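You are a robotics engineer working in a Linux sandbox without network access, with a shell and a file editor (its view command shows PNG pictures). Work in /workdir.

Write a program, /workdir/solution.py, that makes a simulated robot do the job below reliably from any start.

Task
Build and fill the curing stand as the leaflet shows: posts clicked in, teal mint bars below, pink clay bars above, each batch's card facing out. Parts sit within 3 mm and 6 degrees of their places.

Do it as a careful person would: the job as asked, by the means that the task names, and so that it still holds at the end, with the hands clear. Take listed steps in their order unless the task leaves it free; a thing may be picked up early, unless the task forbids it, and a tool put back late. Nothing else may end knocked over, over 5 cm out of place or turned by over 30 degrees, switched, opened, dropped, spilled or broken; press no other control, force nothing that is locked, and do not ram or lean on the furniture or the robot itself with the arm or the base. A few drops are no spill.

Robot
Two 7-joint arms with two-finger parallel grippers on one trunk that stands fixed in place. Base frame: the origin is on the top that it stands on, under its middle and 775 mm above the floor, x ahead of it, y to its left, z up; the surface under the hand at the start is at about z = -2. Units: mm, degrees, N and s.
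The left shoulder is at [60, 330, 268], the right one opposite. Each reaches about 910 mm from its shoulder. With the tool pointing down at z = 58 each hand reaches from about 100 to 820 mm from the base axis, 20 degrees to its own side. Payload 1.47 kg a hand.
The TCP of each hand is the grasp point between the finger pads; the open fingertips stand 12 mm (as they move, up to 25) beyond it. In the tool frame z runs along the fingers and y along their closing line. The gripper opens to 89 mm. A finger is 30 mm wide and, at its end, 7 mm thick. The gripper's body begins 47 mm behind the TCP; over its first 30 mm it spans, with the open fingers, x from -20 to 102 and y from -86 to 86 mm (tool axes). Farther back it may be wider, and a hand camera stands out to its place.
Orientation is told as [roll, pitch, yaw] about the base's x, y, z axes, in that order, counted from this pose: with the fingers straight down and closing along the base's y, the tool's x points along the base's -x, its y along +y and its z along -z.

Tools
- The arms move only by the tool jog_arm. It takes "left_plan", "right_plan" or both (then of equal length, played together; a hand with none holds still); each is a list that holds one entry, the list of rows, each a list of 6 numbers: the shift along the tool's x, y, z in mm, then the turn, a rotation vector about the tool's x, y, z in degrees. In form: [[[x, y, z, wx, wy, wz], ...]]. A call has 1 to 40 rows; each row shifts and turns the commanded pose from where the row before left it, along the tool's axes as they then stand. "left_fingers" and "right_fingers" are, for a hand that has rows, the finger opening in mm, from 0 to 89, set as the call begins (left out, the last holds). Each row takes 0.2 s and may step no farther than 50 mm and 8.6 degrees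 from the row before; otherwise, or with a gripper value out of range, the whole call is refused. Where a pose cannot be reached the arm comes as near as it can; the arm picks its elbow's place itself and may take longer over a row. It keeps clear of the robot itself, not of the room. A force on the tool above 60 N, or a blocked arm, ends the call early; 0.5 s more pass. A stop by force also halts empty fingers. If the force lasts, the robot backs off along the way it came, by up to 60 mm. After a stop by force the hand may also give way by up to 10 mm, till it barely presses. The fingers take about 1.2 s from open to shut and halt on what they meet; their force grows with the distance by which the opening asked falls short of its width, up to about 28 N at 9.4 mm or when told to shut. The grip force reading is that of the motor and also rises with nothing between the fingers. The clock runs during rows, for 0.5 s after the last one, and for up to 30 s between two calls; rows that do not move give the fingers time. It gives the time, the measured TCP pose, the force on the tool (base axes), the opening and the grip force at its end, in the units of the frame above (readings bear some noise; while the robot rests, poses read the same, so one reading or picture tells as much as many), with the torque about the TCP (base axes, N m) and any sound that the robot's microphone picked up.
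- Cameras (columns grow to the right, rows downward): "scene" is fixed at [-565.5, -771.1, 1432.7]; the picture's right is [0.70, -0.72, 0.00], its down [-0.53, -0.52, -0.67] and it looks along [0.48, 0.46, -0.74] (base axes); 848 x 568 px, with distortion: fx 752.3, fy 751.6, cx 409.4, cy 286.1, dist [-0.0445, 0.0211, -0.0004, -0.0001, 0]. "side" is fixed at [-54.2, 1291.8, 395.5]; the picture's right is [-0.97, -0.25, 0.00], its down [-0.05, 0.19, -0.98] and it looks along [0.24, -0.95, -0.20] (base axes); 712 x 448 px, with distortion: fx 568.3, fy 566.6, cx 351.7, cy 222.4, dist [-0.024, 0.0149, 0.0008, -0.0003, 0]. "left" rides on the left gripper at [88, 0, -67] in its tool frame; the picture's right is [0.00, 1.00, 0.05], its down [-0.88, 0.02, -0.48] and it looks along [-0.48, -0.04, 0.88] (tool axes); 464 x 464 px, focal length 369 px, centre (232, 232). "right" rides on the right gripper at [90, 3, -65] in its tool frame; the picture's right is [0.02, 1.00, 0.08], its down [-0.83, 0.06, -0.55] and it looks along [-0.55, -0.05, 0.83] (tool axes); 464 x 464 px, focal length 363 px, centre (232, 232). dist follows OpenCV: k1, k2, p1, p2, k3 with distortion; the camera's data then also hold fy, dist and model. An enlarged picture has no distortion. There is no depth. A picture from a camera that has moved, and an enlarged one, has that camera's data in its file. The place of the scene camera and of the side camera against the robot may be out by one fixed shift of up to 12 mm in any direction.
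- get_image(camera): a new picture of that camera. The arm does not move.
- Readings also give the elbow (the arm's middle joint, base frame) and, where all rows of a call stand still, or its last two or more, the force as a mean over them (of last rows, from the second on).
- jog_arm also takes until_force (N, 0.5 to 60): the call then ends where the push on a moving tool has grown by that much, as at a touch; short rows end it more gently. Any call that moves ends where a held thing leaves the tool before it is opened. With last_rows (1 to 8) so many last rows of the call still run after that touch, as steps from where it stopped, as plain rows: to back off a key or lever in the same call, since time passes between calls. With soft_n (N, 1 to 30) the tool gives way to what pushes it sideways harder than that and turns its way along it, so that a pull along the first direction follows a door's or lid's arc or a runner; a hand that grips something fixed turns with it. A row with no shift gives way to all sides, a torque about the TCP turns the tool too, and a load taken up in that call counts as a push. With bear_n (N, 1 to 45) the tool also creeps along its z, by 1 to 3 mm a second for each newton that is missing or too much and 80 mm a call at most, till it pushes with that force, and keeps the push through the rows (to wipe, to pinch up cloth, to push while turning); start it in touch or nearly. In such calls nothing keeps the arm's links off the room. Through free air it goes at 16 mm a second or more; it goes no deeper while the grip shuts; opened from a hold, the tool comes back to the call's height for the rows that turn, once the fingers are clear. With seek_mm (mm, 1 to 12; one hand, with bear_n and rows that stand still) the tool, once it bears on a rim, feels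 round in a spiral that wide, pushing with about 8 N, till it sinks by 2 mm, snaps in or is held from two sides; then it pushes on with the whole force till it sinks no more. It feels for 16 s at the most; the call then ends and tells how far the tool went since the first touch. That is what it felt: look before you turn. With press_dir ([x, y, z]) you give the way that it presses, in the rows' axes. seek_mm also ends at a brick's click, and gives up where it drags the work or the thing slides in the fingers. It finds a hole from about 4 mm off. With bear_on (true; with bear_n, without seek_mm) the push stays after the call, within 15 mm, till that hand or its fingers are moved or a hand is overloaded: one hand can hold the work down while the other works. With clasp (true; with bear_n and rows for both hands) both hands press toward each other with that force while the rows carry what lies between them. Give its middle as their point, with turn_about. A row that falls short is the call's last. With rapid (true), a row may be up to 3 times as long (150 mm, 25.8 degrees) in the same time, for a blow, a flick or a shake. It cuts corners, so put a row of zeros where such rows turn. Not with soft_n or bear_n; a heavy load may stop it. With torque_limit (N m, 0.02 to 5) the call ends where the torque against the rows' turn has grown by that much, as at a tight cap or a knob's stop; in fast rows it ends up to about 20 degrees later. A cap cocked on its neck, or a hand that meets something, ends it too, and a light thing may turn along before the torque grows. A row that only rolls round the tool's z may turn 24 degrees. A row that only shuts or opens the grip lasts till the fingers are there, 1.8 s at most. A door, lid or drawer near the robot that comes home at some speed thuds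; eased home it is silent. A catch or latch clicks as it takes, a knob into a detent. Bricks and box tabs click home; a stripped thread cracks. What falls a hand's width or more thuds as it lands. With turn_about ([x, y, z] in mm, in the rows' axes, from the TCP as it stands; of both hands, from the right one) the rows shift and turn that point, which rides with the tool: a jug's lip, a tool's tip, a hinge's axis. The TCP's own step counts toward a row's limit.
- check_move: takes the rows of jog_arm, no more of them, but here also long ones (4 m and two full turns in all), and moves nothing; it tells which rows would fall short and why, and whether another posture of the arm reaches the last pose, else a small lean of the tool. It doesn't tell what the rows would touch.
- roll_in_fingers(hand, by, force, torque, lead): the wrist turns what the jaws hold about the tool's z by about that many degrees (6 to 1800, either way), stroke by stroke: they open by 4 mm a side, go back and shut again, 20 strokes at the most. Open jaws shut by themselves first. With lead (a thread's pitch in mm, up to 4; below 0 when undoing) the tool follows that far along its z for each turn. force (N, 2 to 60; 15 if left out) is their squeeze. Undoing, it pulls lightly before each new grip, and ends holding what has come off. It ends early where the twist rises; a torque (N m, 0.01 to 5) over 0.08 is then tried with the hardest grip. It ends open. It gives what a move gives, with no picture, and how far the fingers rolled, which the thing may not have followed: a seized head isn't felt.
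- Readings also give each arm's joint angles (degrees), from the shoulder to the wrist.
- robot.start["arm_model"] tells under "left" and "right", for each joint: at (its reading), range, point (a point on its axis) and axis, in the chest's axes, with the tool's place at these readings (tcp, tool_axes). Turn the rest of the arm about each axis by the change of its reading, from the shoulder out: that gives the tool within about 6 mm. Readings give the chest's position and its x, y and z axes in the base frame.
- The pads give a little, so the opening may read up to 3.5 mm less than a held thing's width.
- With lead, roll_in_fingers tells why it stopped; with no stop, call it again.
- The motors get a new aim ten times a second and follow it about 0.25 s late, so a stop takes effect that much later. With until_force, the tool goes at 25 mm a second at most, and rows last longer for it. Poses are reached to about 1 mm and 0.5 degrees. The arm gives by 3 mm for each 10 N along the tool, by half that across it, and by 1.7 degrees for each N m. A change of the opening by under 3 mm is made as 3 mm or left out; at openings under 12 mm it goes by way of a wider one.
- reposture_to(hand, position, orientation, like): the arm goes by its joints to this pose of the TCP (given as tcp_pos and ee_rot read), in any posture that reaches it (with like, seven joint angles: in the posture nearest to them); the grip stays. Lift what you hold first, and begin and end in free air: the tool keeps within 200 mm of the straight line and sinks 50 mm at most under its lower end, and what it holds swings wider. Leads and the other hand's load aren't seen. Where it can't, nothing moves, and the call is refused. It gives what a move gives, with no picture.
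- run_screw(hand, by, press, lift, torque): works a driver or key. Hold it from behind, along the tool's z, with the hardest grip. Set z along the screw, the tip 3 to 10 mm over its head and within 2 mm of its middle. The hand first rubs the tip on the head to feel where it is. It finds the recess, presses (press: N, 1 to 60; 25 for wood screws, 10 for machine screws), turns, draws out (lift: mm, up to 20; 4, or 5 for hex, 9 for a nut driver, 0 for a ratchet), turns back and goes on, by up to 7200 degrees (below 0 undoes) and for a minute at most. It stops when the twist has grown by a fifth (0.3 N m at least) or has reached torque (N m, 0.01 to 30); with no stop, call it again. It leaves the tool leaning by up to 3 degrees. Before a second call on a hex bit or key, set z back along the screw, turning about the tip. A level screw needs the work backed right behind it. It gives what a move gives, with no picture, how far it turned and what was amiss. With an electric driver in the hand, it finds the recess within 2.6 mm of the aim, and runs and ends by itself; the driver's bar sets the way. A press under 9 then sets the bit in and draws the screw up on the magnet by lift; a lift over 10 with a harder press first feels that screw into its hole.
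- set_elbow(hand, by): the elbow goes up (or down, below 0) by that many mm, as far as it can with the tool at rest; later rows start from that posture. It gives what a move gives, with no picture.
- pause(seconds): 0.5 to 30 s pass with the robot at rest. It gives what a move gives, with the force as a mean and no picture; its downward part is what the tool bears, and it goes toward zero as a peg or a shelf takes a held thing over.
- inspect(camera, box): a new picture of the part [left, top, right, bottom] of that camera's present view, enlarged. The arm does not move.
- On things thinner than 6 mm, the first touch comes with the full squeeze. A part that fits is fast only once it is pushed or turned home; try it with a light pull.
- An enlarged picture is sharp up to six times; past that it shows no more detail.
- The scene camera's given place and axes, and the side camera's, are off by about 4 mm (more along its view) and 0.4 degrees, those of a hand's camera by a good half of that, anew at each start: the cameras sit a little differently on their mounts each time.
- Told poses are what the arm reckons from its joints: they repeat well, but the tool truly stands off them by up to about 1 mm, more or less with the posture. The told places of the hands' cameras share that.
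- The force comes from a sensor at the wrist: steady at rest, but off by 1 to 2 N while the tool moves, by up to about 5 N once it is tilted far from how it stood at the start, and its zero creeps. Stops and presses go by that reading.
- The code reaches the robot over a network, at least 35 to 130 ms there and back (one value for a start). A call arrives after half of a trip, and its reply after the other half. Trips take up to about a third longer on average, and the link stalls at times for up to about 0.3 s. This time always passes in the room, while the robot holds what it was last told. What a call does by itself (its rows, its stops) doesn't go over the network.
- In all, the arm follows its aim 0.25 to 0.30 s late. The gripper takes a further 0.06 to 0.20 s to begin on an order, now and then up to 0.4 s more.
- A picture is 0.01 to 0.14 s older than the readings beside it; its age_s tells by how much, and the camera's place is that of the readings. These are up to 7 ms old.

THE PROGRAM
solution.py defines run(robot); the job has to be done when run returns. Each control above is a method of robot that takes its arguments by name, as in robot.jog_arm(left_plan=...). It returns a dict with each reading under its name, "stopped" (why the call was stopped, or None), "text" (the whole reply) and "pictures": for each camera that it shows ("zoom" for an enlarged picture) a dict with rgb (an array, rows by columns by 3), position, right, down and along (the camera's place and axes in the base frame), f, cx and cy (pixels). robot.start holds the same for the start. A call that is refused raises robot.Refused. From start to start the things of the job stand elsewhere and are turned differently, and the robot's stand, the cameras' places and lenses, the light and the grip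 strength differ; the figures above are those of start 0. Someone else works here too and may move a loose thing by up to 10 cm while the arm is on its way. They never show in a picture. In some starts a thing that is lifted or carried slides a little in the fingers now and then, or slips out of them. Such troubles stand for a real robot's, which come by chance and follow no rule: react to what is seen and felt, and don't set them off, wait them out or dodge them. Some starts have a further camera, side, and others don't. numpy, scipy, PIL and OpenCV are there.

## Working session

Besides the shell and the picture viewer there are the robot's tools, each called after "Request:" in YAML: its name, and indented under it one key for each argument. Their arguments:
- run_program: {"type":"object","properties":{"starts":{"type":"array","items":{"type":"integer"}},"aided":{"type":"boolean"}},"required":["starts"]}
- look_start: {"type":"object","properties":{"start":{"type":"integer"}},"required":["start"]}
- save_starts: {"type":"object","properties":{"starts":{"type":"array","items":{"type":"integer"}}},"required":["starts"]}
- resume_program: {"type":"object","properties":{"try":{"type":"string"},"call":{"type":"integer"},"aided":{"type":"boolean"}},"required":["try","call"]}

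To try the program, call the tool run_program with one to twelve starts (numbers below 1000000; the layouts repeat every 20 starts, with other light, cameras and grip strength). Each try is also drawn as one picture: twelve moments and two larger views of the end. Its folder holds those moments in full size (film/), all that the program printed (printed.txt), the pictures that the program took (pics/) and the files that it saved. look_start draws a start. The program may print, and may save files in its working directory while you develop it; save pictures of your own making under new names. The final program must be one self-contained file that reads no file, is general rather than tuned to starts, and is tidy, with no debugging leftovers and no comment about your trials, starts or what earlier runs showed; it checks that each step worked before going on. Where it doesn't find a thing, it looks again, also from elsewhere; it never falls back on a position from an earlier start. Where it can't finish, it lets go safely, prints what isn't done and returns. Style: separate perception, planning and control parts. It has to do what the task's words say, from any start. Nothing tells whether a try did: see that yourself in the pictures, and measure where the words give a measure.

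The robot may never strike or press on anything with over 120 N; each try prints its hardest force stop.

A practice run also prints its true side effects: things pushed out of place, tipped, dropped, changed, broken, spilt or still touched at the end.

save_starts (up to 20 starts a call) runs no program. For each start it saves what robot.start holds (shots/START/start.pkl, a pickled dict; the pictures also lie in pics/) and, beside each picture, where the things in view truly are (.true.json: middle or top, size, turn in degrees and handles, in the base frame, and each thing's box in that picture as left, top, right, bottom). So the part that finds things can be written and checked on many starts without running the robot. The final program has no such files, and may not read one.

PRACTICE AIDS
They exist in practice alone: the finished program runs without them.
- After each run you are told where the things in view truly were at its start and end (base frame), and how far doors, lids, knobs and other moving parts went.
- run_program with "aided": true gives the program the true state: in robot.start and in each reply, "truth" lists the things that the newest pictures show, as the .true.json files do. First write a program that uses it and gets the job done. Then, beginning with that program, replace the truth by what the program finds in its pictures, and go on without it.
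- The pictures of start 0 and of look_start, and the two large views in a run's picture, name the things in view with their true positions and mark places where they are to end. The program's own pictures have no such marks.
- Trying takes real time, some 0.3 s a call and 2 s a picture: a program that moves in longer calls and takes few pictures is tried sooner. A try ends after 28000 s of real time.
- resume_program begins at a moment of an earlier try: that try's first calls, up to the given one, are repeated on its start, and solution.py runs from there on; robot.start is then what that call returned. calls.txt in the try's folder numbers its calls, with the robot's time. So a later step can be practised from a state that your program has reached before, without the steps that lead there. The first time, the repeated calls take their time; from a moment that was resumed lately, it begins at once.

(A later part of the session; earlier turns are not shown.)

Request:
run_program:
  starts: [201,214,218,200,207,212]
  aided: true

```text
start 201: the program ran to its end; ended at 1212 s after 679 calls; force stops 0; side effects: none; picture: runs/043_start201/film.png
truly, at the start (base frame, mm): upper shelf middle [123.0, 1.0, 3.0], turned -96.0 degrees; mint soap bar middle [186.0, 247.0, 21.0], turned -71.0 degrees; mint soap bar middle [213.0, -384.0, 21.0], turned 105.0 degrees; mint soap bar middle [369.0, 450.0, 21.0], turned 1.0 degrees; mint soap bar middle [217.0, 403.0, 21.0], turned -87.0 degrees; mint soap bar middle [330.0, 152.0, 21.0], turned 18.0 degrees; mint soap bar middle [401.0, -286.0, 21.0], turned -161.0 degrees; mint card middle [470.0, 444.0, 19.0], turned -92.0 degrees; clay soap bar middle [320.0, 33.0, 21.0], turned -17.0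 degrees; clay soap bar middle [520.0, 540.0, 21.0], turned 49.0 degrees; clay soap bar middle [305.0, -374.0, 21.0], turned -30.0 degrees; clay soap bar middle [404.0, 261.0, 21.0], turned 76.0 degrees; clay soap bar middle [287.0, -50.0, 21.0], turned -36.0 degrees; clay soap bar middle [572.0, -246.0, 21.0], turned 48.0 degrees; clay card middle [440.0, -393.0, 19.0], turned -92.0 degrees; shelf post middle [507.0, 281.0, 60.0], turned -92.0 degrees
truly, at the end (base frame, mm): upper shelf middle [123.0, 1.0, 3.0], turned -96.0 degrees; mint soap bar middle [442.0, -87.0, 49.0], turned -92.0 degrees; mint soap bar middle [445.0, 3.0, 49.0], turned -92.0 degrees; mint soap bar middle [447.0, 93.0, 49.0], turned 88.0 degrees; mint soap bar middle [443.0, -43.0, 49.0], turned 88.0 degrees; mint soap bar middle [450.0, 139.0, 49.0], turned 88.0 degrees; mint soap bar middle [446.0, 49.0, 49.0], turned -92.0 degrees; mint card middle [393.0, 28.0, 34.0], turned -92.0 degrees; clay soap bar middle [320.0, 33.0, 21.0], turned -17.0 degrees; clay soap bar middle [517.0, 543.0, 21.0], turned 48.0 degrees; clay soap bar middle [305.0, -374.0, 21.0], turned -30.0 degrees; clay soap bar middle [404.0, 261.0, 21.0], turned 76.0 degrees; clay soap bar middle [287.0, -50.0, 21.0], turned -36.0 degrees; clay soap bar middle [572.0, -246.0, 21.0], turned 48.0 degrees; clay card middle [440.0, -393.0, 19.0], turned -92.0 degrees; shelf post middle [481.0, 178.0, 71.0], turned -168.0 degrees

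start 214: the program ran to its end; ended at 547 s after 310 calls; force stops 0; side effects: none; picture: runs/043_start214/film.png
truly, at the start (base frame, mm): upper shelf middle [219.0, 188.0, 8.0], turned -92.0 degrees; mint soap bar middle [372.0, 359.0, 10.0], turned 141.0 degrees; mint soap bar middle [70.0, -86.0, 25.0], turned -47.0 degrees; mint soap bar middle [99.0, 455.0, 25.0], turned -48.0 degrees; mint soap bar middle [331.0, 415.0, 25.0], turned -57.0 degrees; mint soap bar middle [314.0, 200.0, 25.0], turned 157.0 degrees; mint soap bar middle [393.0, 585.0, 25.0], turned 53.0 degrees; mint card middle [426.0, 511.0, 22.0], turned -91.0 degrees; clay soap bar middle [300.0, -144.0, 25.0], turned -109.0 degrees; clay soap bar middle [340.0, -54.0, 25.0], turned 44.0 degrees; clay soap bar middle [193.0, -107.0, 25.0], turned 98.0 degrees; clay soap bar middle [252.0, 468.0, 25.0], turned -13.0 degrees; clay soap bar middle [538.0, -151.0, 25.0], turned 3.0 degrees; clay soap bar middle [320.0, -292.0, 25.0], turned 34.0 degrees; clay card middle [408.0, -228.0, 22.0], turned -91.0 degrees; shelf post middle [464.0, 364.0, 60.0], turned -91.0 degrees
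truly, at the end (base frame, mm): upper shelf middle [219.0, 188.0, 8.0], turned -92.0 degrees; mint soap bar middle [245.0, -355.0, 25.0], turned -180.0 degrees; mint soap bar middle [408.0, 119.0, 50.0], turned -91.0 degrees; mint soap bar middle [510.0, 45.0, 10.0], turned -15.0 degrees; mint soap bar middle [410.0, 206.0, 50.0], turned -91.0 degrees; mint soap bar middle [411.0, 250.0, 50.0], turned 89.0 degrees; mint soap bar middle [408.0, 163.0, 50.0], turned -91.0 degrees; mint card middle [426.0, 511.0, 22.0], turned -91.0 degrees; clay soap bar middle [300.0, -144.0, 25.0], turned -109.0 degrees; clay soap bar middle [340.0, -54.0, 25.0], turned 44.0 degrees; clay soap bar middle [193.0, -107.0, 25.0], turned 98.0 degrees; clay soap bar middle [252.0, 468.0, 25.0], turned -13.0 degrees; clay soap bar middle [538.0, -151.0, 25.0], turned 3.0 degrees; clay soap bar middle [320.0, -292.0, 25.0], turned 34.0 degrees; clay card middle [408.0, -228.0, 22.0], turned -91.0 degrees; shelf post middle [464.0, 364.0, 60.0], turned -91.0 degrees

start 218: the program ran to its end; ended at 1350 s after 786 calls; force stops 0; side effects: none; picture: runs/043_start218/film.png
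truly, at the start (base frame, mm): upper shelf middle [294.0, -121.0, 9.0], turned -86.0 degrees; mint soap bar middle [368.0, 311.0, 26.0], turned 48.0 degrees; mint soap bar middle [291.0, -492.0, 26.0], turned 65.0 degrees; mint soap bar middle [166.0, -98.0, 26.0], turned 9.0 degrees; mint soap bar middle [261.0, 345.0, 26.0], turned -82.0 degrees; mint soap bar middle [147.0, 264.0, 26.0], turned 105.0 degrees; mint soap bar middle [219.0, 231.0, 26.0], turned -72.0 degrees; mint card middle [461.0, 349.0, 23.0], turned -84.0 degrees; clay soap bar middle [457.0, -443.0, 26.0], turned -90.0 degrees; clay soap bar middle [374.0, 77.0, 26.0], turned -127.0 degrees; clay soap bar middle [600.0, 328.0, 26.0], turned 137.0 degrees; clay soap bar middle [407.0, -231.0, 26.0], turned -50.0 degrees; clay soap bar middle [752.0, -278.0, 26.0], turned 45.0 degrees; clay soap bar middle [384.0, -425.0, 26.0], turned 156.0 degrees; clay card middle [551.0, -477.0, 23.0], turned -84.0 degrees; shelf post middle [530.0, 196.0, 63.0], turned -84.0 degrees
truly, at the end (base frame, mm): upper shelf middle [487.0, -65.0, 125.0], turned -84.0 degrees; mint soap bar middle [487.0, 0.0, 52.0], turned 96.0 degrees; mint soap bar middle [507.0, -174.0, 52.0], turned 96.0 degrees; mint soap bar middle [482.0, 45.0, 52.0], turned 96.0 degrees; mint soap bar middle [493.0, -42.0, 52.0], turned 97.0 degrees; mint soap bar middle [502.0, -130.0, 52.0], turned 96.0 degrees; mint soap bar middle [498.0, -87.0, 52.0], turned 96.0 degrees; mint card middle [446.0, -70.0, 38.0], turned -84.0 degrees; clay soap bar middle [502.0, -129.0, 155.0], turned -84.0 degrees; clay soap bar middle [488.0, 1.0, 155.0], turned -84.0 degrees; clay soap bar middle [497.0, -86.0, 155.0], turned 96.0 degrees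; clay soap bar middle [493.0, -42.0, 155.0], turned -84.0 degrees; clay soap bar middle [483.0, 45.0, 155.0], turned -84.0 degrees; clay soap bar middle [507.0, -173.0, 155.0], turned 96.0 degrees; clay card middle [444.0, -70.0, 140.0], turned -84.0 degrees; shelf post middle [508.0, 88.0, 73.0], turned -22.0 degrees

start 200: the program ran to its end; ended at 761 s after 453 calls; force stops 0; side effects: cs mint4 was dropped, not set down; picture: runs/043_start200/film.png
truly, at the start (base frame, mm): upper shelf middle [241.0, 34.0, 9.0], turned -95.0 degrees; mint soap bar middle [480.0, -347.0, 27.0], turned -5.0 degrees; mint soap bar middle [283.0, -261.0, 27.0], turned -161.0 degrees; mint soap bar middle [186.0, 390.0, 27.0], turned -25.0 degrees; mint soap bar middle [236.0, -287.0, 27.0], turned 170.0 degrees; mint soap bar middle [66.0, -215.0, 27.0], turned 153.0 degrees; mint soap bar middle [363.0, -201.0, 27.0], turned -158.0 degrees; mint card middle [418.0, 413.0, 24.0], turned -93.0 degrees; clay soap bar middle [204.0, 272.0, 27.0], turned -112.0 degrees; clay soap bar middle [347.0, 281.0, 27.0], turned 88.0 degrees; clay soap bar middle [477.0, 421.0, 27.0], turned 7.0 degrees; clay soap bar middle [552.0, -190.0, 27.0], turned -82.0 degrees; clay soap bar middle [128.0, 204.0, 27.0], turned 163.0 degrees; clay soap bar middle [294.0, 235.0, 27.0], turned -155.0 degrees; clay card middle [381.0, -312.0, 24.0], turned -93.0 degrees; shelf post middle [456.0, 270.0, 64.0], turned -93.0 degrees
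truly, at the end (base frame, mm): upper shelf middle [241.0, 34.0, 9.0], turned -95.0 degrees; mint soap bar middle [385.0, -48.0, 53.0], turned 87.0 degrees; mint soap bar middle [389.0, 14.0, 49.0], turned 87.0 degrees; mint soap bar middle [276.0, -219.0, 27.0], turned 150.0 degrees; mint soap bar middle [393.0, 94.0, 50.0], turned 88.0 degrees; mint soap bar middle [391.0, 135.0, 49.0], turned 87.0 degrees; mint soap bar middle [390.0, 55.0, 50.0], turned -93.0 degrees; mint card middle [418.0, 413.0, 24.0], turned -93.0 degrees; clay soap bar middle [204.0, 272.0, 27.0], turned -112.0 degrees; clay soap bar middle [347.0, 281.0, 27.0], turned 88.0 degrees; clay soap bar middle [477.0, 421.0, 27.0], turned 7.0 degrees; clay soap bar middle [552.0, -190.0, 27.0], turned -82.0 degrees; clay soap bar middle [128.0, 204.0, 27.0], turned 163.0 degrees; clay soap bar middle [294.0, 235.0, 27.0], turned -155.0 degrees; clay card middle [381.0, -312.0, 24.0], turned -93.0 degrees; shelf post middle [286.0, 482.0, 59.0], turned 43.0 degrees

start 207: the program ran to its end; ended at 816 s after 469 calls; force stops 0; side effects: none; picture: runs/043_start207/film.png
truly, at the start (base frame, mm): upper shelf middle [214.0, 93.0, 7.0], turned 3.0 degrees; mint soap bar middle [351.0, -109.0, 24.0], turned 98.0 degrees; mint soap bar middle [428.0, 342.0, 24.0], turned -109.0 degrees; mint soap bar middle [300.0, 452.0, 24.0], turned -6.0 degrees; mint soap bar middle [430.0, 438.0, 24.0], turned 34.0 degrees; mint soap bar middle [341.0, -381.0, 24.0], turned -40.0 degrees; mint soap bar middle [400.0, -236.0, 24.0], turned 34.0 degrees; mint card middle [509.0, 473.0, 21.0], turned -89.0 degrees; clay soap bar middle [301.0, -268.0, 24.0], turned -141.0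 degrees; clay soap bar middle [305.0, 278.0, 24.0], turned 115.0 degrees; clay soap bar middle [719.0, 372.0, 24.0], turned -113.0 degrees; clay soap bar middle [510.0, -516.0, 24.0], turned -151.0 degrees; clay soap bar middle [604.0, -426.0, 24.0], turned 107.0 degrees; clay soap bar middle [413.0, 279.0, 24.0], turned -150.0 degrees; clay card middle [519.0, -391.0, 21.0], turned -89.0 degrees; shelf post middle [559.0, 309.0, 60.0], turned -89.0 degrees
truly, at the end (base frame, mm): upper shelf middle [214.0, 93.0, 7.0], turned 3.0 degrees; mint soap bar middle [596.0, -6.0, 38.0], turned -91.0 degrees; mint soap bar middle [502.0, 106.0, 50.0], turned -89.0 degrees; mint soap bar middle [502.0, 63.0, 50.0], turned 91.0 degrees; mint soap bar middle [502.0, 151.0, 50.0], turned -90.0 degrees; mint soap bar middle [504.0, -25.0, 50.0], turned 91.0 degrees; mint soap bar middle [505.0, -69.0, 50.0], turned -89.0 degrees; mint card middle [509.0, 473.0, 21.0], turned -89.0 degrees; clay soap bar middle [301.0, -268.0, 24.0], turned -141.0 degrees; clay soap bar middle [305.0, 278.0, 24.0], turned 115.0 degrees; clay soap bar middle [719.0, 372.0, 24.0], turned -113.0 degrees; clay soap bar middle [510.0, -516.0, 24.0], turned -151.0 degrees; clay soap bar middle [604.0, -426.0, 24.0], turned 107.0 degrees; clay soap bar middle [413.0, 279.0, 24.0], turned -150.0 degrees; clay card middle [519.0, -391.0, 21.0], turned -89.0 degrees; shelf post middle [559.0, 309.0, 60.0], turned -89.0 degrees

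start 212: the program ran to its end; ended at 1321 s after 773 calls; force stops 0; side effects: none; picture: runs/043_start212/film.png
truly, at the start (base frame, mm): upper shelf middle [278.0, -58.0, 4.0], turned -95.0 degrees; mint soap bar middle [605.0, -393.0, 21.0], turned -13.0 degrees; mint soap bar middle [619.0, 281.0, 21.0], turned -110.0 degrees; mint soap bar middle [155.0, -56.0, 21.0], turned 77.0 degrees; mint soap bar middle [407.0, 414.0, 21.0], turned -179.0 degrees; mint soap bar middle [287.0, 285.0, 21.0], turned 73.0 degrees; mint soap bar middle [387.0, 293.0, 21.0], turned -94.0 degrees; mint card middle [489.0, 310.0, 18.0], turned -97.0 degrees; clay soap bar middle [649.0, -281.0, 21.0], turned -109.0 degrees; clay soap bar middle [425.0, 181.0, 21.0], turned 121.0 degrees; clay soap bar middle [346.0, -142.0, 21.0], turned -7.0 degrees; clay soap bar middle [365.0, 203.0, 21.0], turned 166.0 degrees; clay soap bar middle [242.0, -397.0, 21.0], turned 46.0 degrees; clay soap bar middle [421.0, -532.0, 21.0], turned 43.0 degrees; clay card middle [401.0, -456.0, 18.0], turned -97.0 degrees; shelf post middle [514.0, 158.0, 57.0], turned -97.0 degrees
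truly, at the end (base frame, mm): upper shelf middle [428.0, -70.0, 118.0], turned -97.0 degrees; mint soap bar middle [429.0, -133.0, 47.0], turned 84.0 degrees; mint soap bar middle [437.0, -52.0, 47.0], turned -97.0 degrees; mint soap bar middle [434.0, -93.0, 47.0], turned -96.0 degrees; mint soap bar middle [448.0, 30.0, 47.0], turned 83.0 degrees; mint soap bar middle [424.0, -175.0, 47.0], turned -96.0 degrees; mint soap bar middle [442.0, -10.0, 47.0], turned 83.0 degrees; mint card middle [388.0, -67.0, 32.0], turned -97.0 degrees; clay soap bar middle [428.0, -132.0, 147.0], turned 83.0 degrees; clay soap bar middle [446.0, 32.0, 147.0], turned -97.0 degrees; clay soap bar middle [438.0, -50.0, 147.0], turned 84.0 degrees; clay soap bar middle [443.0, -10.0, 147.0], turned 83.0 degrees; clay soap bar middle [424.0, -173.0, 147.0], turned 84.0 degrees; clay soap bar middle [433.0, -92.0, 147.0], turned -96.0 degrees; clay card middle [388.0, -65.0, 132.0], turned -97.0 degrees; shelf post middle [424.0, 71.0, 67.0], turned -99.0 degrees
```

```bash
cd /workdir && ls && wc -l src/*.py && cat mk.sh && python3 dev/sum.py 043 2>&1 | head -200
```

```text
dev
mk.sh
pics
runs
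shots
solution.py
src
src_bak2
src_bak3
src_bak4
src_bak5
src_bak6
src_bak7
start0
t_truth.py
v
    17 src/00_head.py
   128 src/10_geometry.py
    50 src/20_robot_model.py
    90 src/21_chain.py
   394 src/22_parts.py
   135 src/30_view.py
    67 src/31_colours.py
   203 src/32_fit.py
   218 src/33_search.py
   175 src/34_scene.py
   169 src/50_space.py
   260 src/52_transfer.py
   151 src/54_stroke.py
   192 src/60_arm.py
   181 src/62_pilot.py
   101 src/64_fitting.py
   293 src/70_job.py
  2824 total
#!/bin/sh
# mk.sh [tail [state.pkl [experiment.py]]]
cd /workdir; cat src/*.py ${1:+dev/$1} > solution.py
[ -n "$2" ] && [ "$2" != "-" ] && python3 -c "
import zlib,base64
print('RESUME =',base64.b64encode(zlib.compress(open('$2','rb').read())))" >> solution.py
[ -n "$3" ] && cat dev/$3 >> solution.py
python3 -c "import solution"
== 043_start200
TAKE mint bar left [ 66. -215. 27.] w23 slant 20 cost 8.1 call 164
X DROP mint bar [-12. 8.5 40. ] 181
 TROUBLE 185 the mint bar slipped out of the fingers
 searched 4 [390.8 158.3 37.6] False missing {'mint bar': 1}
 searched 4 [390.8 158.3 37.6] True missing {'mint bar': 1}
 searched 10 None False missing {'mint bar': 1}
 searched 10 None True missing {'mint bar': 1}
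TAKE mint bar left [185. 391. 28.] w23 slant 20 cost 13.8 call 229
 REFUSED reposture_to 231 it found no way there; nothing moved
 REFUSED reposture_to 232 it found no way there; nothing moved
 seat False [-14.3 0.5 -36.3 -0.1 0.4 -0. ] F [ 0.2 -0.1 -0.7]
 seat False [-12.4 -0.3 -33.7 -0. -0.1 -0.1] F [0.1 0.1 0.1]
 seat False [-12.7 -0. -33.5 -0.1 0.1 -0.1] F [0.4 0.6 0.3]
 searched 4 [389.8 51.3 37.6] False missing {'mint bar': 1}
 searched 4 [389.8 51.3 37.6] True missing {'mint bar': 1}
TAKE mint bar left [282. 408. 27.] w63 slant 10 cost 2.9 call 284
 seat False [ -7.2 -0.1 -34.6 0.1 0.7 -0.4] F [ 0.2 -0.3 -0.9]
X DROP mint bar [38.2 22.2 40. ] 302
 TROUBLE 306 the mint bar slipped out of the fingers
 searched 4 [432.8 176.4 37.6] False missing {'mint bar': 1}
 searched 4 [432.8 176.4 37.6] True missing {'mint bar': 1}
 searched 10 None False missing {'mint bar': 1}
 searched 10 None True missing {'mint bar': 1}
TAKE mint bar left [485. 222. 10.] w63 slant 0 cost 5.0 call 374
 fit95 leave mint bar 1 0.95 [-1.2 0.3 0.2 -0.2 -0.1 0. ] err [0.6 0.1 0.1] tilt 90
TAKE mint bar left [ 106. -135. 10.] w63 slant 55 cost 13.0 call 393
 REFUSED reposture_to 402 it found no way there; nothing moved
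 seat False [-20.7 -0.9 -29.6 -0.3 -0.2 0.3] F [0.1 0. 0. ]
 seat False [-19.6 0.1 -29.1 0. 0.3 -0.3] F [-0.4 -0.6 -0.8]
 seat False [-19.8 0.1 -28.7 0.3 0.4 0. ] F [ 0.1 -0.6 -0.6]
 seat False [-20.4 0.4 -28.4 0.1 0.4 0.1] F [ 0.2 -0.4 -0.4]
 searched 4 [389.8 51.3 37.6] False missing {'mint bar': 1}
 searched 4 [389.8 51.3 37.6] True missing {'mint bar': 1}
Not done: 2 x mint bar, 1 x mint card, 4 x post, 1 x upper shelf, 6 x clay bar, 1 x clay card.
TILTS [('upper shelf', 0), ('mint soap bar', 53), ('mint card', 0), ('clay soap bar', 0), ('clay card', 0), ('shelf post', 0)]
END t 761.0 real 911 cpu 138 ['300476']
== 043_start201
TAKE mint bar right [ 401. -285. 20.] w26 slant 0 cost 0.7 call 94
X DROP mint bar [-25.2 -35.6 40. ] 107
 TROUBLE 111 the mint bar slipped out of the fingers
TAKE mint bar left [369. 452. 20.] w72 slant 0 cost 0.0 call 150
 fit14 put mint bar 1 0.87 [ 0.7 0. -10. -0.1 -1.5 -0.2] err [ 0.5 0. -0.6] tilt 0
TAKE mint bar right [186. 248. 20.] w72 slant 10 cost 4.3 call 193
X DROP mint bar [ 6. -2.9 40. ] 209
 TROUBLE 213 the mint bar slipped out of the fingers
 searched 4 [447.7 -92.6 30.7] False missing {'mint bar': 1}
TAKE mint bar right [ 422. -211. 3.] w72 slant 20 cost 15.4 call 264
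 REFUSED reposture_to 273 it found no way there; nothing moved
 REFUSED reposture_to 274 it found no way there; nothing moved
 fit36 put mint bar 1 0.91 [ 7.3 -0.1 -2. -0.3 -1.9 -0.3] err [-0.5 -0.7 -0.1] tilt 179
TAKE post left [510. 354. 103.] w16 slant 0 cost 0.0 call 348
X DROP post [ 9.2 -8.9 40. ] 362
 TROUBLE 366 the post slipped out of the fingers
TAKE post right [ 489. -231. 101.] w16 slant 0 cost 0.1 call 440
DRAW post left [553.3 259.6 0.1] > [557.3 460. -1.9] turn 180 slant 0 call 468 t 794.1
 fit63 draw post 1 0.02 [-0.1 -8. 7.9 -6.3 -0. -0. ]
DRAW post left [553.6 264. -2.6] > [557.1 464.4 -1.9] turn 0 slant 0 call 494 t 846.8
 fit67 draw post 1 0.00 [-0. -1. 1.9 -1.3 0. -0. ]
 fit75 draw post 1 0.00 [ 0. 6.4 -0.3 -3.9 0. -0. ]
DRAW post left [556.7 276.7 -1. ] > [556.9 437.2 -1.9] turn 0 slant 0 call 558 t 983.6
 fit79 draw post 1 0.00 [ 0. 4. 1.8 1. -0. 0. ]
 searched 4 [594.8 573.2 30.7] False missing {'post': 1}
 searched 4 [594.8 573.2 30.7] True missing {'post': 1}
Not done: 1 x post, 1 x upper shelf, 6 x clay bar, 1 x clay card.
TILTS [('upper shelf', 0), ('mint soap bar', 180), ('mint card', 2), ('clay soap bar', 0), ('clay card', 0), ('shelf post', 0)]
END t 1212.1 real 1326 cpu 102 ['291720']
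== 043_start207
TAKE mint bar right [ 351. -109. 24.] w70 slant 0 cost 0.6 call 106
X DROP mint bar [-0.4 17.2 40. ] 119
 TROUBLE 123 the mint bar slipped out of the fingers
 searched 4 [503.2 -7.9 36.1] False missing {'mint bar': 1}
 searched 4 [503.2 -7.9 36.1] True missing {'mint bar': 1}
 searched 10 None False missing {'mint bar': 1}
 searched 10 None True missing {'mint bar': 1}
TAKE mint bar left [430. 438. 24.] w25 slant 0 cost 0.8 call 174
X DROP mint bar [17.2 13.5 40. ] 187
 TROUBLE 191 the mint bar slipped out of the fingers
 searched 4 [518.6 165.1 36.1] False missing {'mint bar': 2}
 searched 4 [518.6 165.1 36.1] True missing {'mint bar': 1}
TAKE mint bar right [ 341. -380. 24.] w70 slant 0 cost 1.6 call 249
 searched 10 None False missing {'mint bar': 1}
 searched 10 None True missing {'mint bar': 1}
 TROUBLE 320 a mint bar is nowhere to be seen
 searched 10 None False missing {'mint bar': 1}
 searched 10 None True missing {'mint bar': 1}
 TROUBLE 370 a mint bar is nowhere to be seen
Not done: 1 x mint bar, 1 x mint card, 4 x post, 1 x upper shelf, 6 x clay bar, 1 x clay card.
TILTS [('upper shelf', 0), ('mint soap bar', 0), ('mint card', 0), ('clay soap bar', 0), ('clay card', 0), ('shelf post', 0)]
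END t 816.0 real 940 cpu 187 ['353564']
== 043_start212
TAKE mint bar right [ 605. -391. 20.] w23 slant 0 cost 0.7 call 110
X DROP mint bar [-6.5 -4.4 40. ] 124
 !! jog_arm 125 None ['heard: thud']
 TROUBLE 128 the mint bar slipped out of the fingers
 searched 4 [ 416.5 -176.8 33.4] False missing {'mint bar': 1}
TAKE mint bar right [ 433. -141. 40.] w65 slant 66 cost 15.0 call 144
 REFUSED reposture_to 153 it found no way there; nothing moved
TAKE mint bar left [405. 415. 21.] w23 slant 0 cost 0.8 call 165
X DROP mint bar [-0. -0. -4.9] 180
 TROUBLE 184 the mint bar slipped out of the fingers
 searched 4 [447. 31.8 33.4] False missing {'mint bar': 1}
TAKE mint bar left [386. 295. 22.] w65 slant 0 cost 0.3 call 200
 fit25 approach mint card 1 0.87 [ 1.2 -1.1 1.1 -6. 0.1 0.8] err [-1. 0.7 1.1] tilt 0
TAKE mint card left [488. 311. -2.] w2 slant 1 cost 4.2 call 256
 seat False [ -4.6 -3.3 -13.6 -3.4 9.1 -0.3] F [-0.1 0. 0.1]
TAKE post left [521. 225. 97.] w15 slant 0 cost 0.2 call 318
X DROP post [-16.8 14.5 40. ] 332
 !! jog_arm 333 None ['heard: thud']
 TROUBLE 336 the post slipped out of the fingers
TAKE post left [513. 159. 97.] w15 slant 0 cost 0.2 call 352
 seat True [ 0.4 0.2 -3.5 -0.2 -0. -0.1] F [ 0.9 -0.4 0.5]
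TAKE post right [381. 182. 0.] w15 slant 0 cost 6.5 call 440
 close post 0.41 needed 0.54 LOW
TAKE upper shelf left [285. -57. -7.] w37 slant 0 cost 2.9 call 511
 fit83 approach upper shelf 1 0.41 [-5.2 7.6 -1.6 0.1 0.1 0.3] err [62.8 75.4 -1.7] tilt 0
 TROUBLE 521 the upper shelf is not where it was
TAKE clay bar left [364. 203. 22.] w65 slant 0 cost 0.4 call 579
X DROP clay bar [-0. 0. -7.1] 593
 TROUBLE 597 the clay bar slipped out of the fingers
 searched 4 [442.1 -9. 33.4] False missing {'clay bar': 1}
TAKE clay bar right [ 421. -531. 20.] w23 slant 0 cost 0.6 call 615
X DROP clay bar [-0. 0. -2.] 629
 TROUBLE 633 the clay bar slipped out of the fingers
 searched 4 [432.9 -91.5 33.4] False missing {'clay bar': 1}
The stand is built and filled.
TAKE clay card right [ 401. -455. -4.] w2 slant 0 cost 3.2 call 707
TILTS [('upper shelf', 0), ('mint soap bar', 0), ('mint card', 2), ('clay soap bar', 0), ('clay card', 3), ('shelf post', 0)]
END t 1320.7 real 1504 cpu 114 ['276132']
== 043_start214
TAKE mint bar left [ 98. 455. 25.] w25 slant 30 cost 7.3 call 165
X DROP mint bar [ 7.8 -2.9 40. ] 179
 TROUBLE 183 the mint bar slipped out of the fingers
 searched 4 [401.2 29.9 38.2] False missing {'mint bar': 1}
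TAKE mint bar right [405. 65. 43.] w69 slant 42 cost 6.8 call 199
 REFUSED reposture_to 210 it found no way there; nothing moved
X DROP mint bar [ 1.1 1.1 40. ] 215
 !! jog_arm 216 None ['heard: thud']
 TROUBLE 219 the mint bar slipped out of the fingers
 searched 4 [405.9 19.4 38.2] False missing {'mint bar': 1}
TAKE mint bar right [404. 52. 49.] w69 slant 20 cost 6.8 call 237
 fit36 approach mint bar 1 0.71 [-1.2 1.2 0.3 -1.8 -0.2 -1.2] err [-0.2 -0. 3.5] tilt 90
 TROUBLE 249 the fingers did not get hold of the mint bar
TAKE mint bar right [371. 359. 10.] w54 slant 20 cost 15.5 call 265
 fit46 leave mint bar 1 0.89 [ 0.4 0.1 0.6 -0. -0.2 0. ] err [ 0.3 -0.8 0.9] tilt 90
TAKE mint bar right [ 471. -360. 33.] w25 slant 42 cost 9.8 call 286
 REFUSED reposture_to 296 it found no way there; nothing moved
Not done: 2 x mint bar, 1 x mint card, 4 x post, 1 x upper shelf, 6 x clay bar, 1 x clay card.
TILTS [('upper shelf', 0), ('mint soap bar', 0), ('mint card', 0), ('clay soap bar', 0), ('clay card', 0), ('shelf post', 0)]
END t 546.5 real 668 cpu 91 ['273772']
== 043_start218
TAKE mint bar left [369. 312. 26.] w70 slant 0 cost 0.5 call 130
X DROP mint bar [ 0. -0. 6.7] 143
 TROUBLE 147 the mint bar slipped out of the fingers
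 searched 4 [487.2 1.3 37.7] False missing {'mint bar': 1}
TAKE mint bar left [261. 346. 26.] w25 slant 10 cost 6.1 call 163
X DROP mint bar [ 6.5 6.1 40. ] 176
 !! jog_arm 177 None ['heard: thud']
 TROUBLE 180 the mint bar slipped out of the fingers
 searched 4 [499.3 -81.3 37.7] False missing {'mint bar': 1}
TAKE mint bar left [ 499. -127. 46.] w70 slant 0 cost 1.1 call 198
 fit22 leave mint bar 1 0.89 [ 1.1 -0.4 -0.4 0.1 0.1 0. ] err [0.1 0.4 1.3] tilt 90
TAKE mint bar right [147. 264. 26.] w70 slant 30 cost 10.4 call 236
 fit29 put mint bar 1 0.59 [-0.1 0.1 -7.8 -0.3 1.1 0.1] err [-0.1 0.4 0.2] tilt 1
TAKE post right [ 586. -312. 104.] w16 slant 0 cost 1.2 call 390
 TROUBLE 397 the post is not where it was
TAKE clay bar right [ 457. -443. 26.] w70 slant 0 cost 0.3 call 519
 fit84 put clay bar 1 0.74 [ 0.7 -0.1 -5.2 -0.1 0.5 -0.1] err [ 0.3 -0.5 1.3] tilt 1
TAKE clay bar left [600. 328. 27.] w70 slant 0 cost 1.8 call 537
X DROP clay bar [ 0.1 -11. 40. ] 553
 !! jog_arm 554 None ['heard: thud']
 TROUBLE 557 the clay bar slipped out of the fingers
TAKE clay bar right [ 407. -231. 25.] w25 slant 0 cost 3.6 call 594
 fit96 put clay bar 1 0.84 [ 0. 0.9 -1. 0.6 -0. -0. ] err [-0.9 0.2 2.3] tilt 3
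TAKE clay bar right [ 753. -277. 26.] w25 slant 0 cost 5.2 call 619
X DROP clay bar [-1.3 11.9 40. ] 634
 TROUBLE 638 the clay bar slipped out of the fingers
 searched 4 [462.5 54.7 37.7] False missing {'clay bar': 1}
TAKE clay bar left [457. 203. 10.] w56 slant 30 cost 10.8 call 673
 fit110 leave clay bar 1 0.91 [-0.1 -0. -0.2 -0. -0. 0. ] err [-0.2 0.3 -0.2] tilt 90
The stand is built and filled.
TAKE clay card right [ 552. -477. 3.] w2 slant 0 cost 4.3 call 728
TILTS [('upper shelf', 0), ('mint soap bar', 0), ('mint card', 2), ('clay soap bar', 0), ('clay card', 1), ('shelf post', 0)]
END t 1349.8 real 1541 cpu 132 ['325448']
```

```bash
cd /workdir && cat src/70_job.py
```

```text
# ======================================================================================
# Control: the job
# ======================================================================================

STEPS = ("mint bar", "mint card", "post", "upper shelf", "clay bar", "clay card")
CHECKED_STEPS = ("post", "clay card")
ARM_ERROR = np.array([0.8, 0.8, 0.1, 0.02, 0.02, 0.15])


class Transfer:
    """Takes one thing with one arm and sets it down."""

    def __init__(self, pilot, picking):
        self.pilot, self.scene, self.planner = pilot, pilot.scene, pilot.planner
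        self.arm = pilot.rig.arm(picking.hand)
        self.picking, self.thing, self.width = picking, picking.thing, picking.width
        self.held = inverse(picking.reach.tool) @ self.thing.lifted
        self.opening = min(self.width + 2 * handling(self.thing).taking, FULL_OPENING)

    def carry_out(self, needed):
        """Tells whether the thing got to where it was meant to. Where it slips out, that place is noted for the search."""
        arm, thing = self.arm, self.thing
        try:
            placing = self.take_and_put(needed)
        except Slip:
            self.scene.last_seen[thing.name], self.scene.last_held[thing.name] = origin(arm.pose), arm.pose @ self.held
            arm.slide(raised(arm.aim, 40), stride=10)
            raise Trouble(f"the {thing.name} slipped out of the fingers") from None
        return bool(placing) and placing.seat in self.picking.seats

    def take_and_put(self, needed):
        """If the thing does not go into a seat, it is set on a free spot, back where it was, or else right below."""
        thing, placing = self.thing, None
        try:
            self.take(needed)
            former = Seat(thing.name, thing.pose, depth=self.picking.seats[0].depth)
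            placing = first(map(self.put, itertools.chain([self.picking.seats], self.planner.free_seats(thing), [[former]])))
        finally:
            if self.arm.load:
                self.leave(placing.goal if placing else self.put_down_here())
        return placing

    def take(self, needed):
        """Grips the thing and lifts it. Its edges must have the needed support in the pictures."""
        arm, thing = self.arm, self.thing
        self.pilot.park(self.pilot.rig.other(arm))
        views = self.side_views()
        self.pilot.hover(arm, self.picking.reach, self.opening)
        tool, rating = self.approach(views, needed)
        if not self.is_between_fingers(tool, rating - 0.12):
            arm.slide(backed_off(tool, HOVER), stride=15)
            tool, _ = self.approach([], max(needed, rating - 0.15))
        if not arm.is_at(tool, 3.5) or not self.grip():
            arm.set_fingers(self.opening)
            arm.slide(backed_off(tool, HOVER), stride=15)
            arm.shunned.append(self.picking.reach.posture)
            self.scene.lose(thing)
            raise Trouble(f"the fingers did not get hold of the {thing.name}")
        self.scene.take(thing)
        self.hold(inverse(nudge(step_between(tool, arm.pose) * [1, 0, 1, 0, 1, 0])) @ self.held)
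        step = self.planner.sidestep(thing)
        if step is not None:
            arm.slide(step @ arm.aim, stride=7)
        arm.back_off(HOVER, gently=20)

    def side_views(self):
        """A card is looked at from the side as well, since the hand that grips it sees it edge on."""
        thing, facing = self.thing, heading(self.thing.pose[:3, 1])
        angles = [(facing + turned, 35) for turned in (0, 180, 40, -40, 140, -140)]
        looking = isinstance(thing.shape, Card) and self.pilot.face(self.arm, thing.middle, 270, angles)
        return [self.arm.view()] if looking else []

    def approach(self, views, needed):
        """Looks at the thing and its neighbours and lowers the open fingers. Gives the grip and the edges' support."""
        thing, scene, views = self.thing, self.scene, views + [self.arm.view()]
        for other in [other for other in scene.things if np.linalg.norm(other.position - thing.position) < 110]:
            if other not in scene.seated:
                scene.confirm(other, views, needed if other is thing else 0.35)
        if thing not in scene.things:
            raise Trouble(f"the {thing.name} is not where it was")
        tool = thing.lifted @ inverse(self.held)
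        if not np.isfinite(self.planner.tightness([tool], self.opening, scene.obstacles(thing), 0.0)[0]):
            raise Trouble(f"there is no room for that grip on the {thing.name}")
        self.arm.slide(tool, stride=5, until_force=6)
        return tool, support(thing, views, scene.screens(thing))

    def is_between_fingers(self, tool, needed):
        return self.arm.is_at(tool, 3.5) and staying(self.thing, [self.arm.view()], self.scene.screens(self.thing)) > needed

    def grip(self):
        self.arm.set_fingers(0)
        return max(self.width - 5, 0.6) < self.arm.opening < self.width + 3

    def hold(self, held):
        self.held = held
        self.arm.load, self.arm.least_opening = self.thing.at(held).boxes, max(self.width - 6, 0.6)

    def check_hold(self, view):
        """Sees how the thing sits in the fingers, and tells whether that is about as before."""
        pads = view.tool @ shift(z=fingertip_depth(self.width) - 10)
        held = inverse(view.tool) @ fit_in_hand(self.thing.at(view.tool @ self.held), view, self.scene.screens(), pads).pose
        change = step_between(self.held, held)
        self.hold(held)
        return abs(change).max() < 6

    def put(self, seats):
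        """Brings the thing into one of the seats and gives the placing, or None if it does not go in."""
        arm, thing = self.arm, self.thing
        for _ in range(4):
            placing = self.planner.placing(arm.hand, thing, self.held, self.width, seats)
            if placing is None:
                break
            seat, goal = placing.seat, placing.goal
            elsewhere = [other for other in seats if np.linalg.norm(origin(other.pose) - origin(seat.pose)) > 1]
            if not self.carry(placing.reach):
                seats = elsewhere or seats
                continue
            view = arm.view()
            if self.check_hold(view):
                if seat.rack:
                    screens = self.scene.screens(seat.rack) + thing.at(view.tool @ self.held).screens
                    seen = fit(seat.rack, [view], ARM_ERROR, shift(*origin(goal)), (2.5, 1.5), screens)
                    goal = seen.pose @ inverse(seat.rack.pose) @ goal
                seating = SEATING[type(thing.shape)] if seat.depth else set_down
                if seating(arm, thing, self.held, goal @ inverse(self.held), seat.depth):
                    return placing
                seats = seats if seat.depth else elsewhere
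            arm.back_off(HOVER - height_over(arm, placing.reach.tool), gently=20)
        return None

    def carry(self, reach):
        """Brings the thing over its place and tells whether that worked."""
        over = backed_off(reach.tool, LOOK)
        with suppress(Trouble):
            self.pilot.travel(self.arm, reach.posture)
            self.arm.slide(over, stride=14, rest=1)
        return self.arm.is_at(over, 4.0)

    def put_down_here(self):
        """Lowers the thing onto whatever is under it and gives its pose there."""
        arm = self.arm
        arm.slide(raised(arm.aim, self.scene.floor - origin(arm.pose)[2]), stride=5, until_force=4)
        return arm.pose @ self.held

    def leave(self, pose):
        arm, thing = self.arm, self.thing
        arm.load, thing.pose = [], pose
        arm.set_fingers(self.width + 2 * handling(thing).leaving)
        self.scene.things.append(thing)
        arm.back_off(HOVER, gently=28)
        # A post in its socket is checked by touch, when it is pressed home.
        if not any(isinstance(thing.shape, Post) and seat.misfit(thing) < 1 for seat in self.scene.seats(thing.name)):
            self.scene.confirm(thing, [arm.view()])


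def draw(pilot, stroke, needed):
    """Sets the fingertips on or around a thing and draws it over the table, if its edges have the needed support."""
    arm, scene, thing, tool = pilot.rig.arm(stroke.hand), pilot.scene, stroke.thing, stroke.reach.tool
    pilot.hover(arm, stroke.reach, stroke.opening)
    scene.confirm(thing, [arm.view()], needed)
    if thing not in scene.things or np.linalg.norm(thing.position - origin(stroke.start)) > 2 * StrokePlanner.PLAY:
        raise Trouble(f"the {thing.name} is not where it was")
    if arm.touch(tool):
        end = raised(stroke.end, height_over(arm, tool))
        beyond = shift(*StrokePlanner.PLAY * unit(origin(stroke.end) - origin(tool))) @ end
        arm.jog([arm.STILL] * 3 + arm.rows_through([beyond, beyond, end], 8, 3), bear_n=5, until_force=18)
        thing.pose = shift(*(origin(arm.pose) - origin(end))[:2]) @ stroke.goal
    arm.back_off(HOVER, gently=14)
    scene.last_held[thing.name] = thing.pose
    scene.confirm(thing, [arm.view()], 0.6)


class Job:
    """Works through the leaflet's steps."""
    MOST_TROUBLES = 12

    def __init__(self, robot):
        self.rig = Rig(robot)
        self.pilot = Pilot(self.rig)
        self.lookout = Lookout(self.pilot)
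        self.scene, self.busy_hand = None, HANDS[1]

    def left_to_do(self):
        seated = [thing.name for thing in self.scene.seated] if self.scene else []
        return {name: PARTS[name][2] - seated.count(name) for name in STEPS if seated.count(name) < PARTS[name][2]}

    def work(self):
        self.scene = self.lookout.get_to_know()
        troubles, fewest = 0, np.inf
        while self.left_to_do() and troubles < self.MOST_TROUBLES:
            try:
                self.step(troubles)
            except (Trouble, self.rig.robot.Refused) as trouble:
                print(f"Looking again: {trouble}.")
                troubles += 0.5
            left = sum(self.left_to_do().values())
            troubles, fewest = (0, left) if left < fewest else (troubles + 0.5, fewest)

    def step(self, troubles):
        """Moves one thing. After troubles, the choices vary and a poorer sight of a thing will do."""
        scene, name = self.scene, next(iter(self.left_to_do()))
        self.lookout.find_missing(None if self.open_work(name)[0] else name)
        self.tick_off(name)
        if name == next(iter(self.left_to_do()), None):
            move = self.next_move(name, whim=max(troubles - 1, 0))
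            self.busy_hand, self.rig.clicked = move.hand, False
            needed = max(0.6 - 0.08 * troubles, 0.3)
            if isinstance(move, Stroke):
                draw(self.pilot, move, needed)
            elif not Transfer(self.pilot, move).carry_out(needed):
                self.lookout.look_around(scene.base.position)
            self.tick_off(name)
        if name in CHECKED_STEPS and name not in self.left_to_do():
            self.lookout.look_around(scene.base.position)

    def next_move(self, name, whim):
        """What lies on the stand is cleared before anything else is brought to it."""
        loose, seats = self.open_work(name)
        if not loose:
            raise Trouble(f"a {name} is nowhere to be seen")
        groups = [[thing] for thing in self.scene.strays() if thing in loose] + [loose]
        move = first(self.pilot.planner.next_move(things, seats, self.busy_hand, whim) for things in groups)
        if not move:
            self.scene.lose(loose[0])
            raise Trouble(f"there is no way to take the {name}")
        return move

    def open_work(self, name):
        """The loose parts of that name, and their empty seats."""
        scene = self.scene
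        seats = [seat for seat in scene.seats(name)
                 if not any(thing.name == name and seat.misfit(thing) < 3 for thing in scene.seated)]
        return [thing for thing in scene.named(name) if thing not in scene.seated], seats

    def tick_off(self, name):
        """Notes the parts that are seen in their seats; a post must also have clicked, and a card stand upright."""
        for thing, seat in itertools.product(*self.open_work(name)):
            for _ in range(3 if isinstance(thing.shape, Card) else 0):
                askew = seat.misfit(thing) >= 1 or angle_between(thing.pose[:3, 2], EZ) > 3.5
                if thing in self.scene.things and seat.misfit(thing) < 3.5 and askew:
                    self.straighten(thing, seat)
            if thing in self.scene.things and seat.misfit(thing) < 1:
                if isinstance(thing.shape, Post):
                    self.press_home(thing)
                self.scene.seated.append(thing)

    def touch(self, thing, point, yaws):
        """Sets shut fingertips on a point of a thing. Gives the arm and the pose in which it should have touched."""
        plan = self.pilot.planner.pressing(thing, point, yaws, self.busy_hand)
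        if plan is None:
            raise Trouble(f"there is no way to press on the {thing.name}")
        self.busy_hand, reach = plan
        arm = self.rig.arm(self.busy_hand)
        self.pilot.hover(arm, reach, 0)
        arm.touch(reach.tool)
        return arm, reach.tool

    def press_home(self, post):
        """Presses on the post's pin until it clicks or goes no deeper."""
        rig = self.rig
        if not rig.clicked:
            yaws = heading(-rig.arm(self.busy_hand).pose[:3, 0]) + np.array(sorted(range(-150, 181, 30), key=abs))
            arm, tool = self.touch(post, apply(post.pose, Post.PIN_LENGTH * post.shape.scale * EZ), yaws)
            press(arm, 47, lambda: rig.clicked or height_over(arm, tool) < -8)
            height = height_over(arm, tool)
            arm.slide(raised(tool, LOOK))
            if not rig.clicked and not -8 < height < 3:
                self.scene.lose(post)
                raise Trouble("the post did not click in")
        rig.clicked = False

    def straighten(self, card, seat):
        """Draws the upper edge of a card that leans in its slot over its foot."""
        across, top = seat.pose[:3, 1], apply(card.pose, Card.HEIGHT * card.shape.scale * EZ)
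        arm, _ = self.touch(card, top - 9 * across, heading(across) + np.array([0, 180]))
        way = across * np.clip((card.position - top) @ across, -5.5, 5.5)
        arm.jog(arm.rows_through([raised(arm.aim, -1), shift(*way - EZ) @ arm.aim, shift(*way + 3 * EZ) @ arm.aim], 1))
        arm.back_off(HOVER, gently=7)
        card.pose = seat.pose
        self.scene.confirm(card, [arm.view()])


def run(robot):
    job = Job(robot)
    try:
        job.work()
    except Exception as trouble:
        print(f"Stopping: {trouble}.")
    for arm in job.rig.arms if job.pilot.planner else []:
        with suppress(Trouble, robot.Refused):
            job.pilot.park(arm)
    left = ", ".join(f"{count} x {name}" for name, count in job.left_to_do().items())
    print(f"Not done: {left}." if left else "The stand is built and filled.")
```

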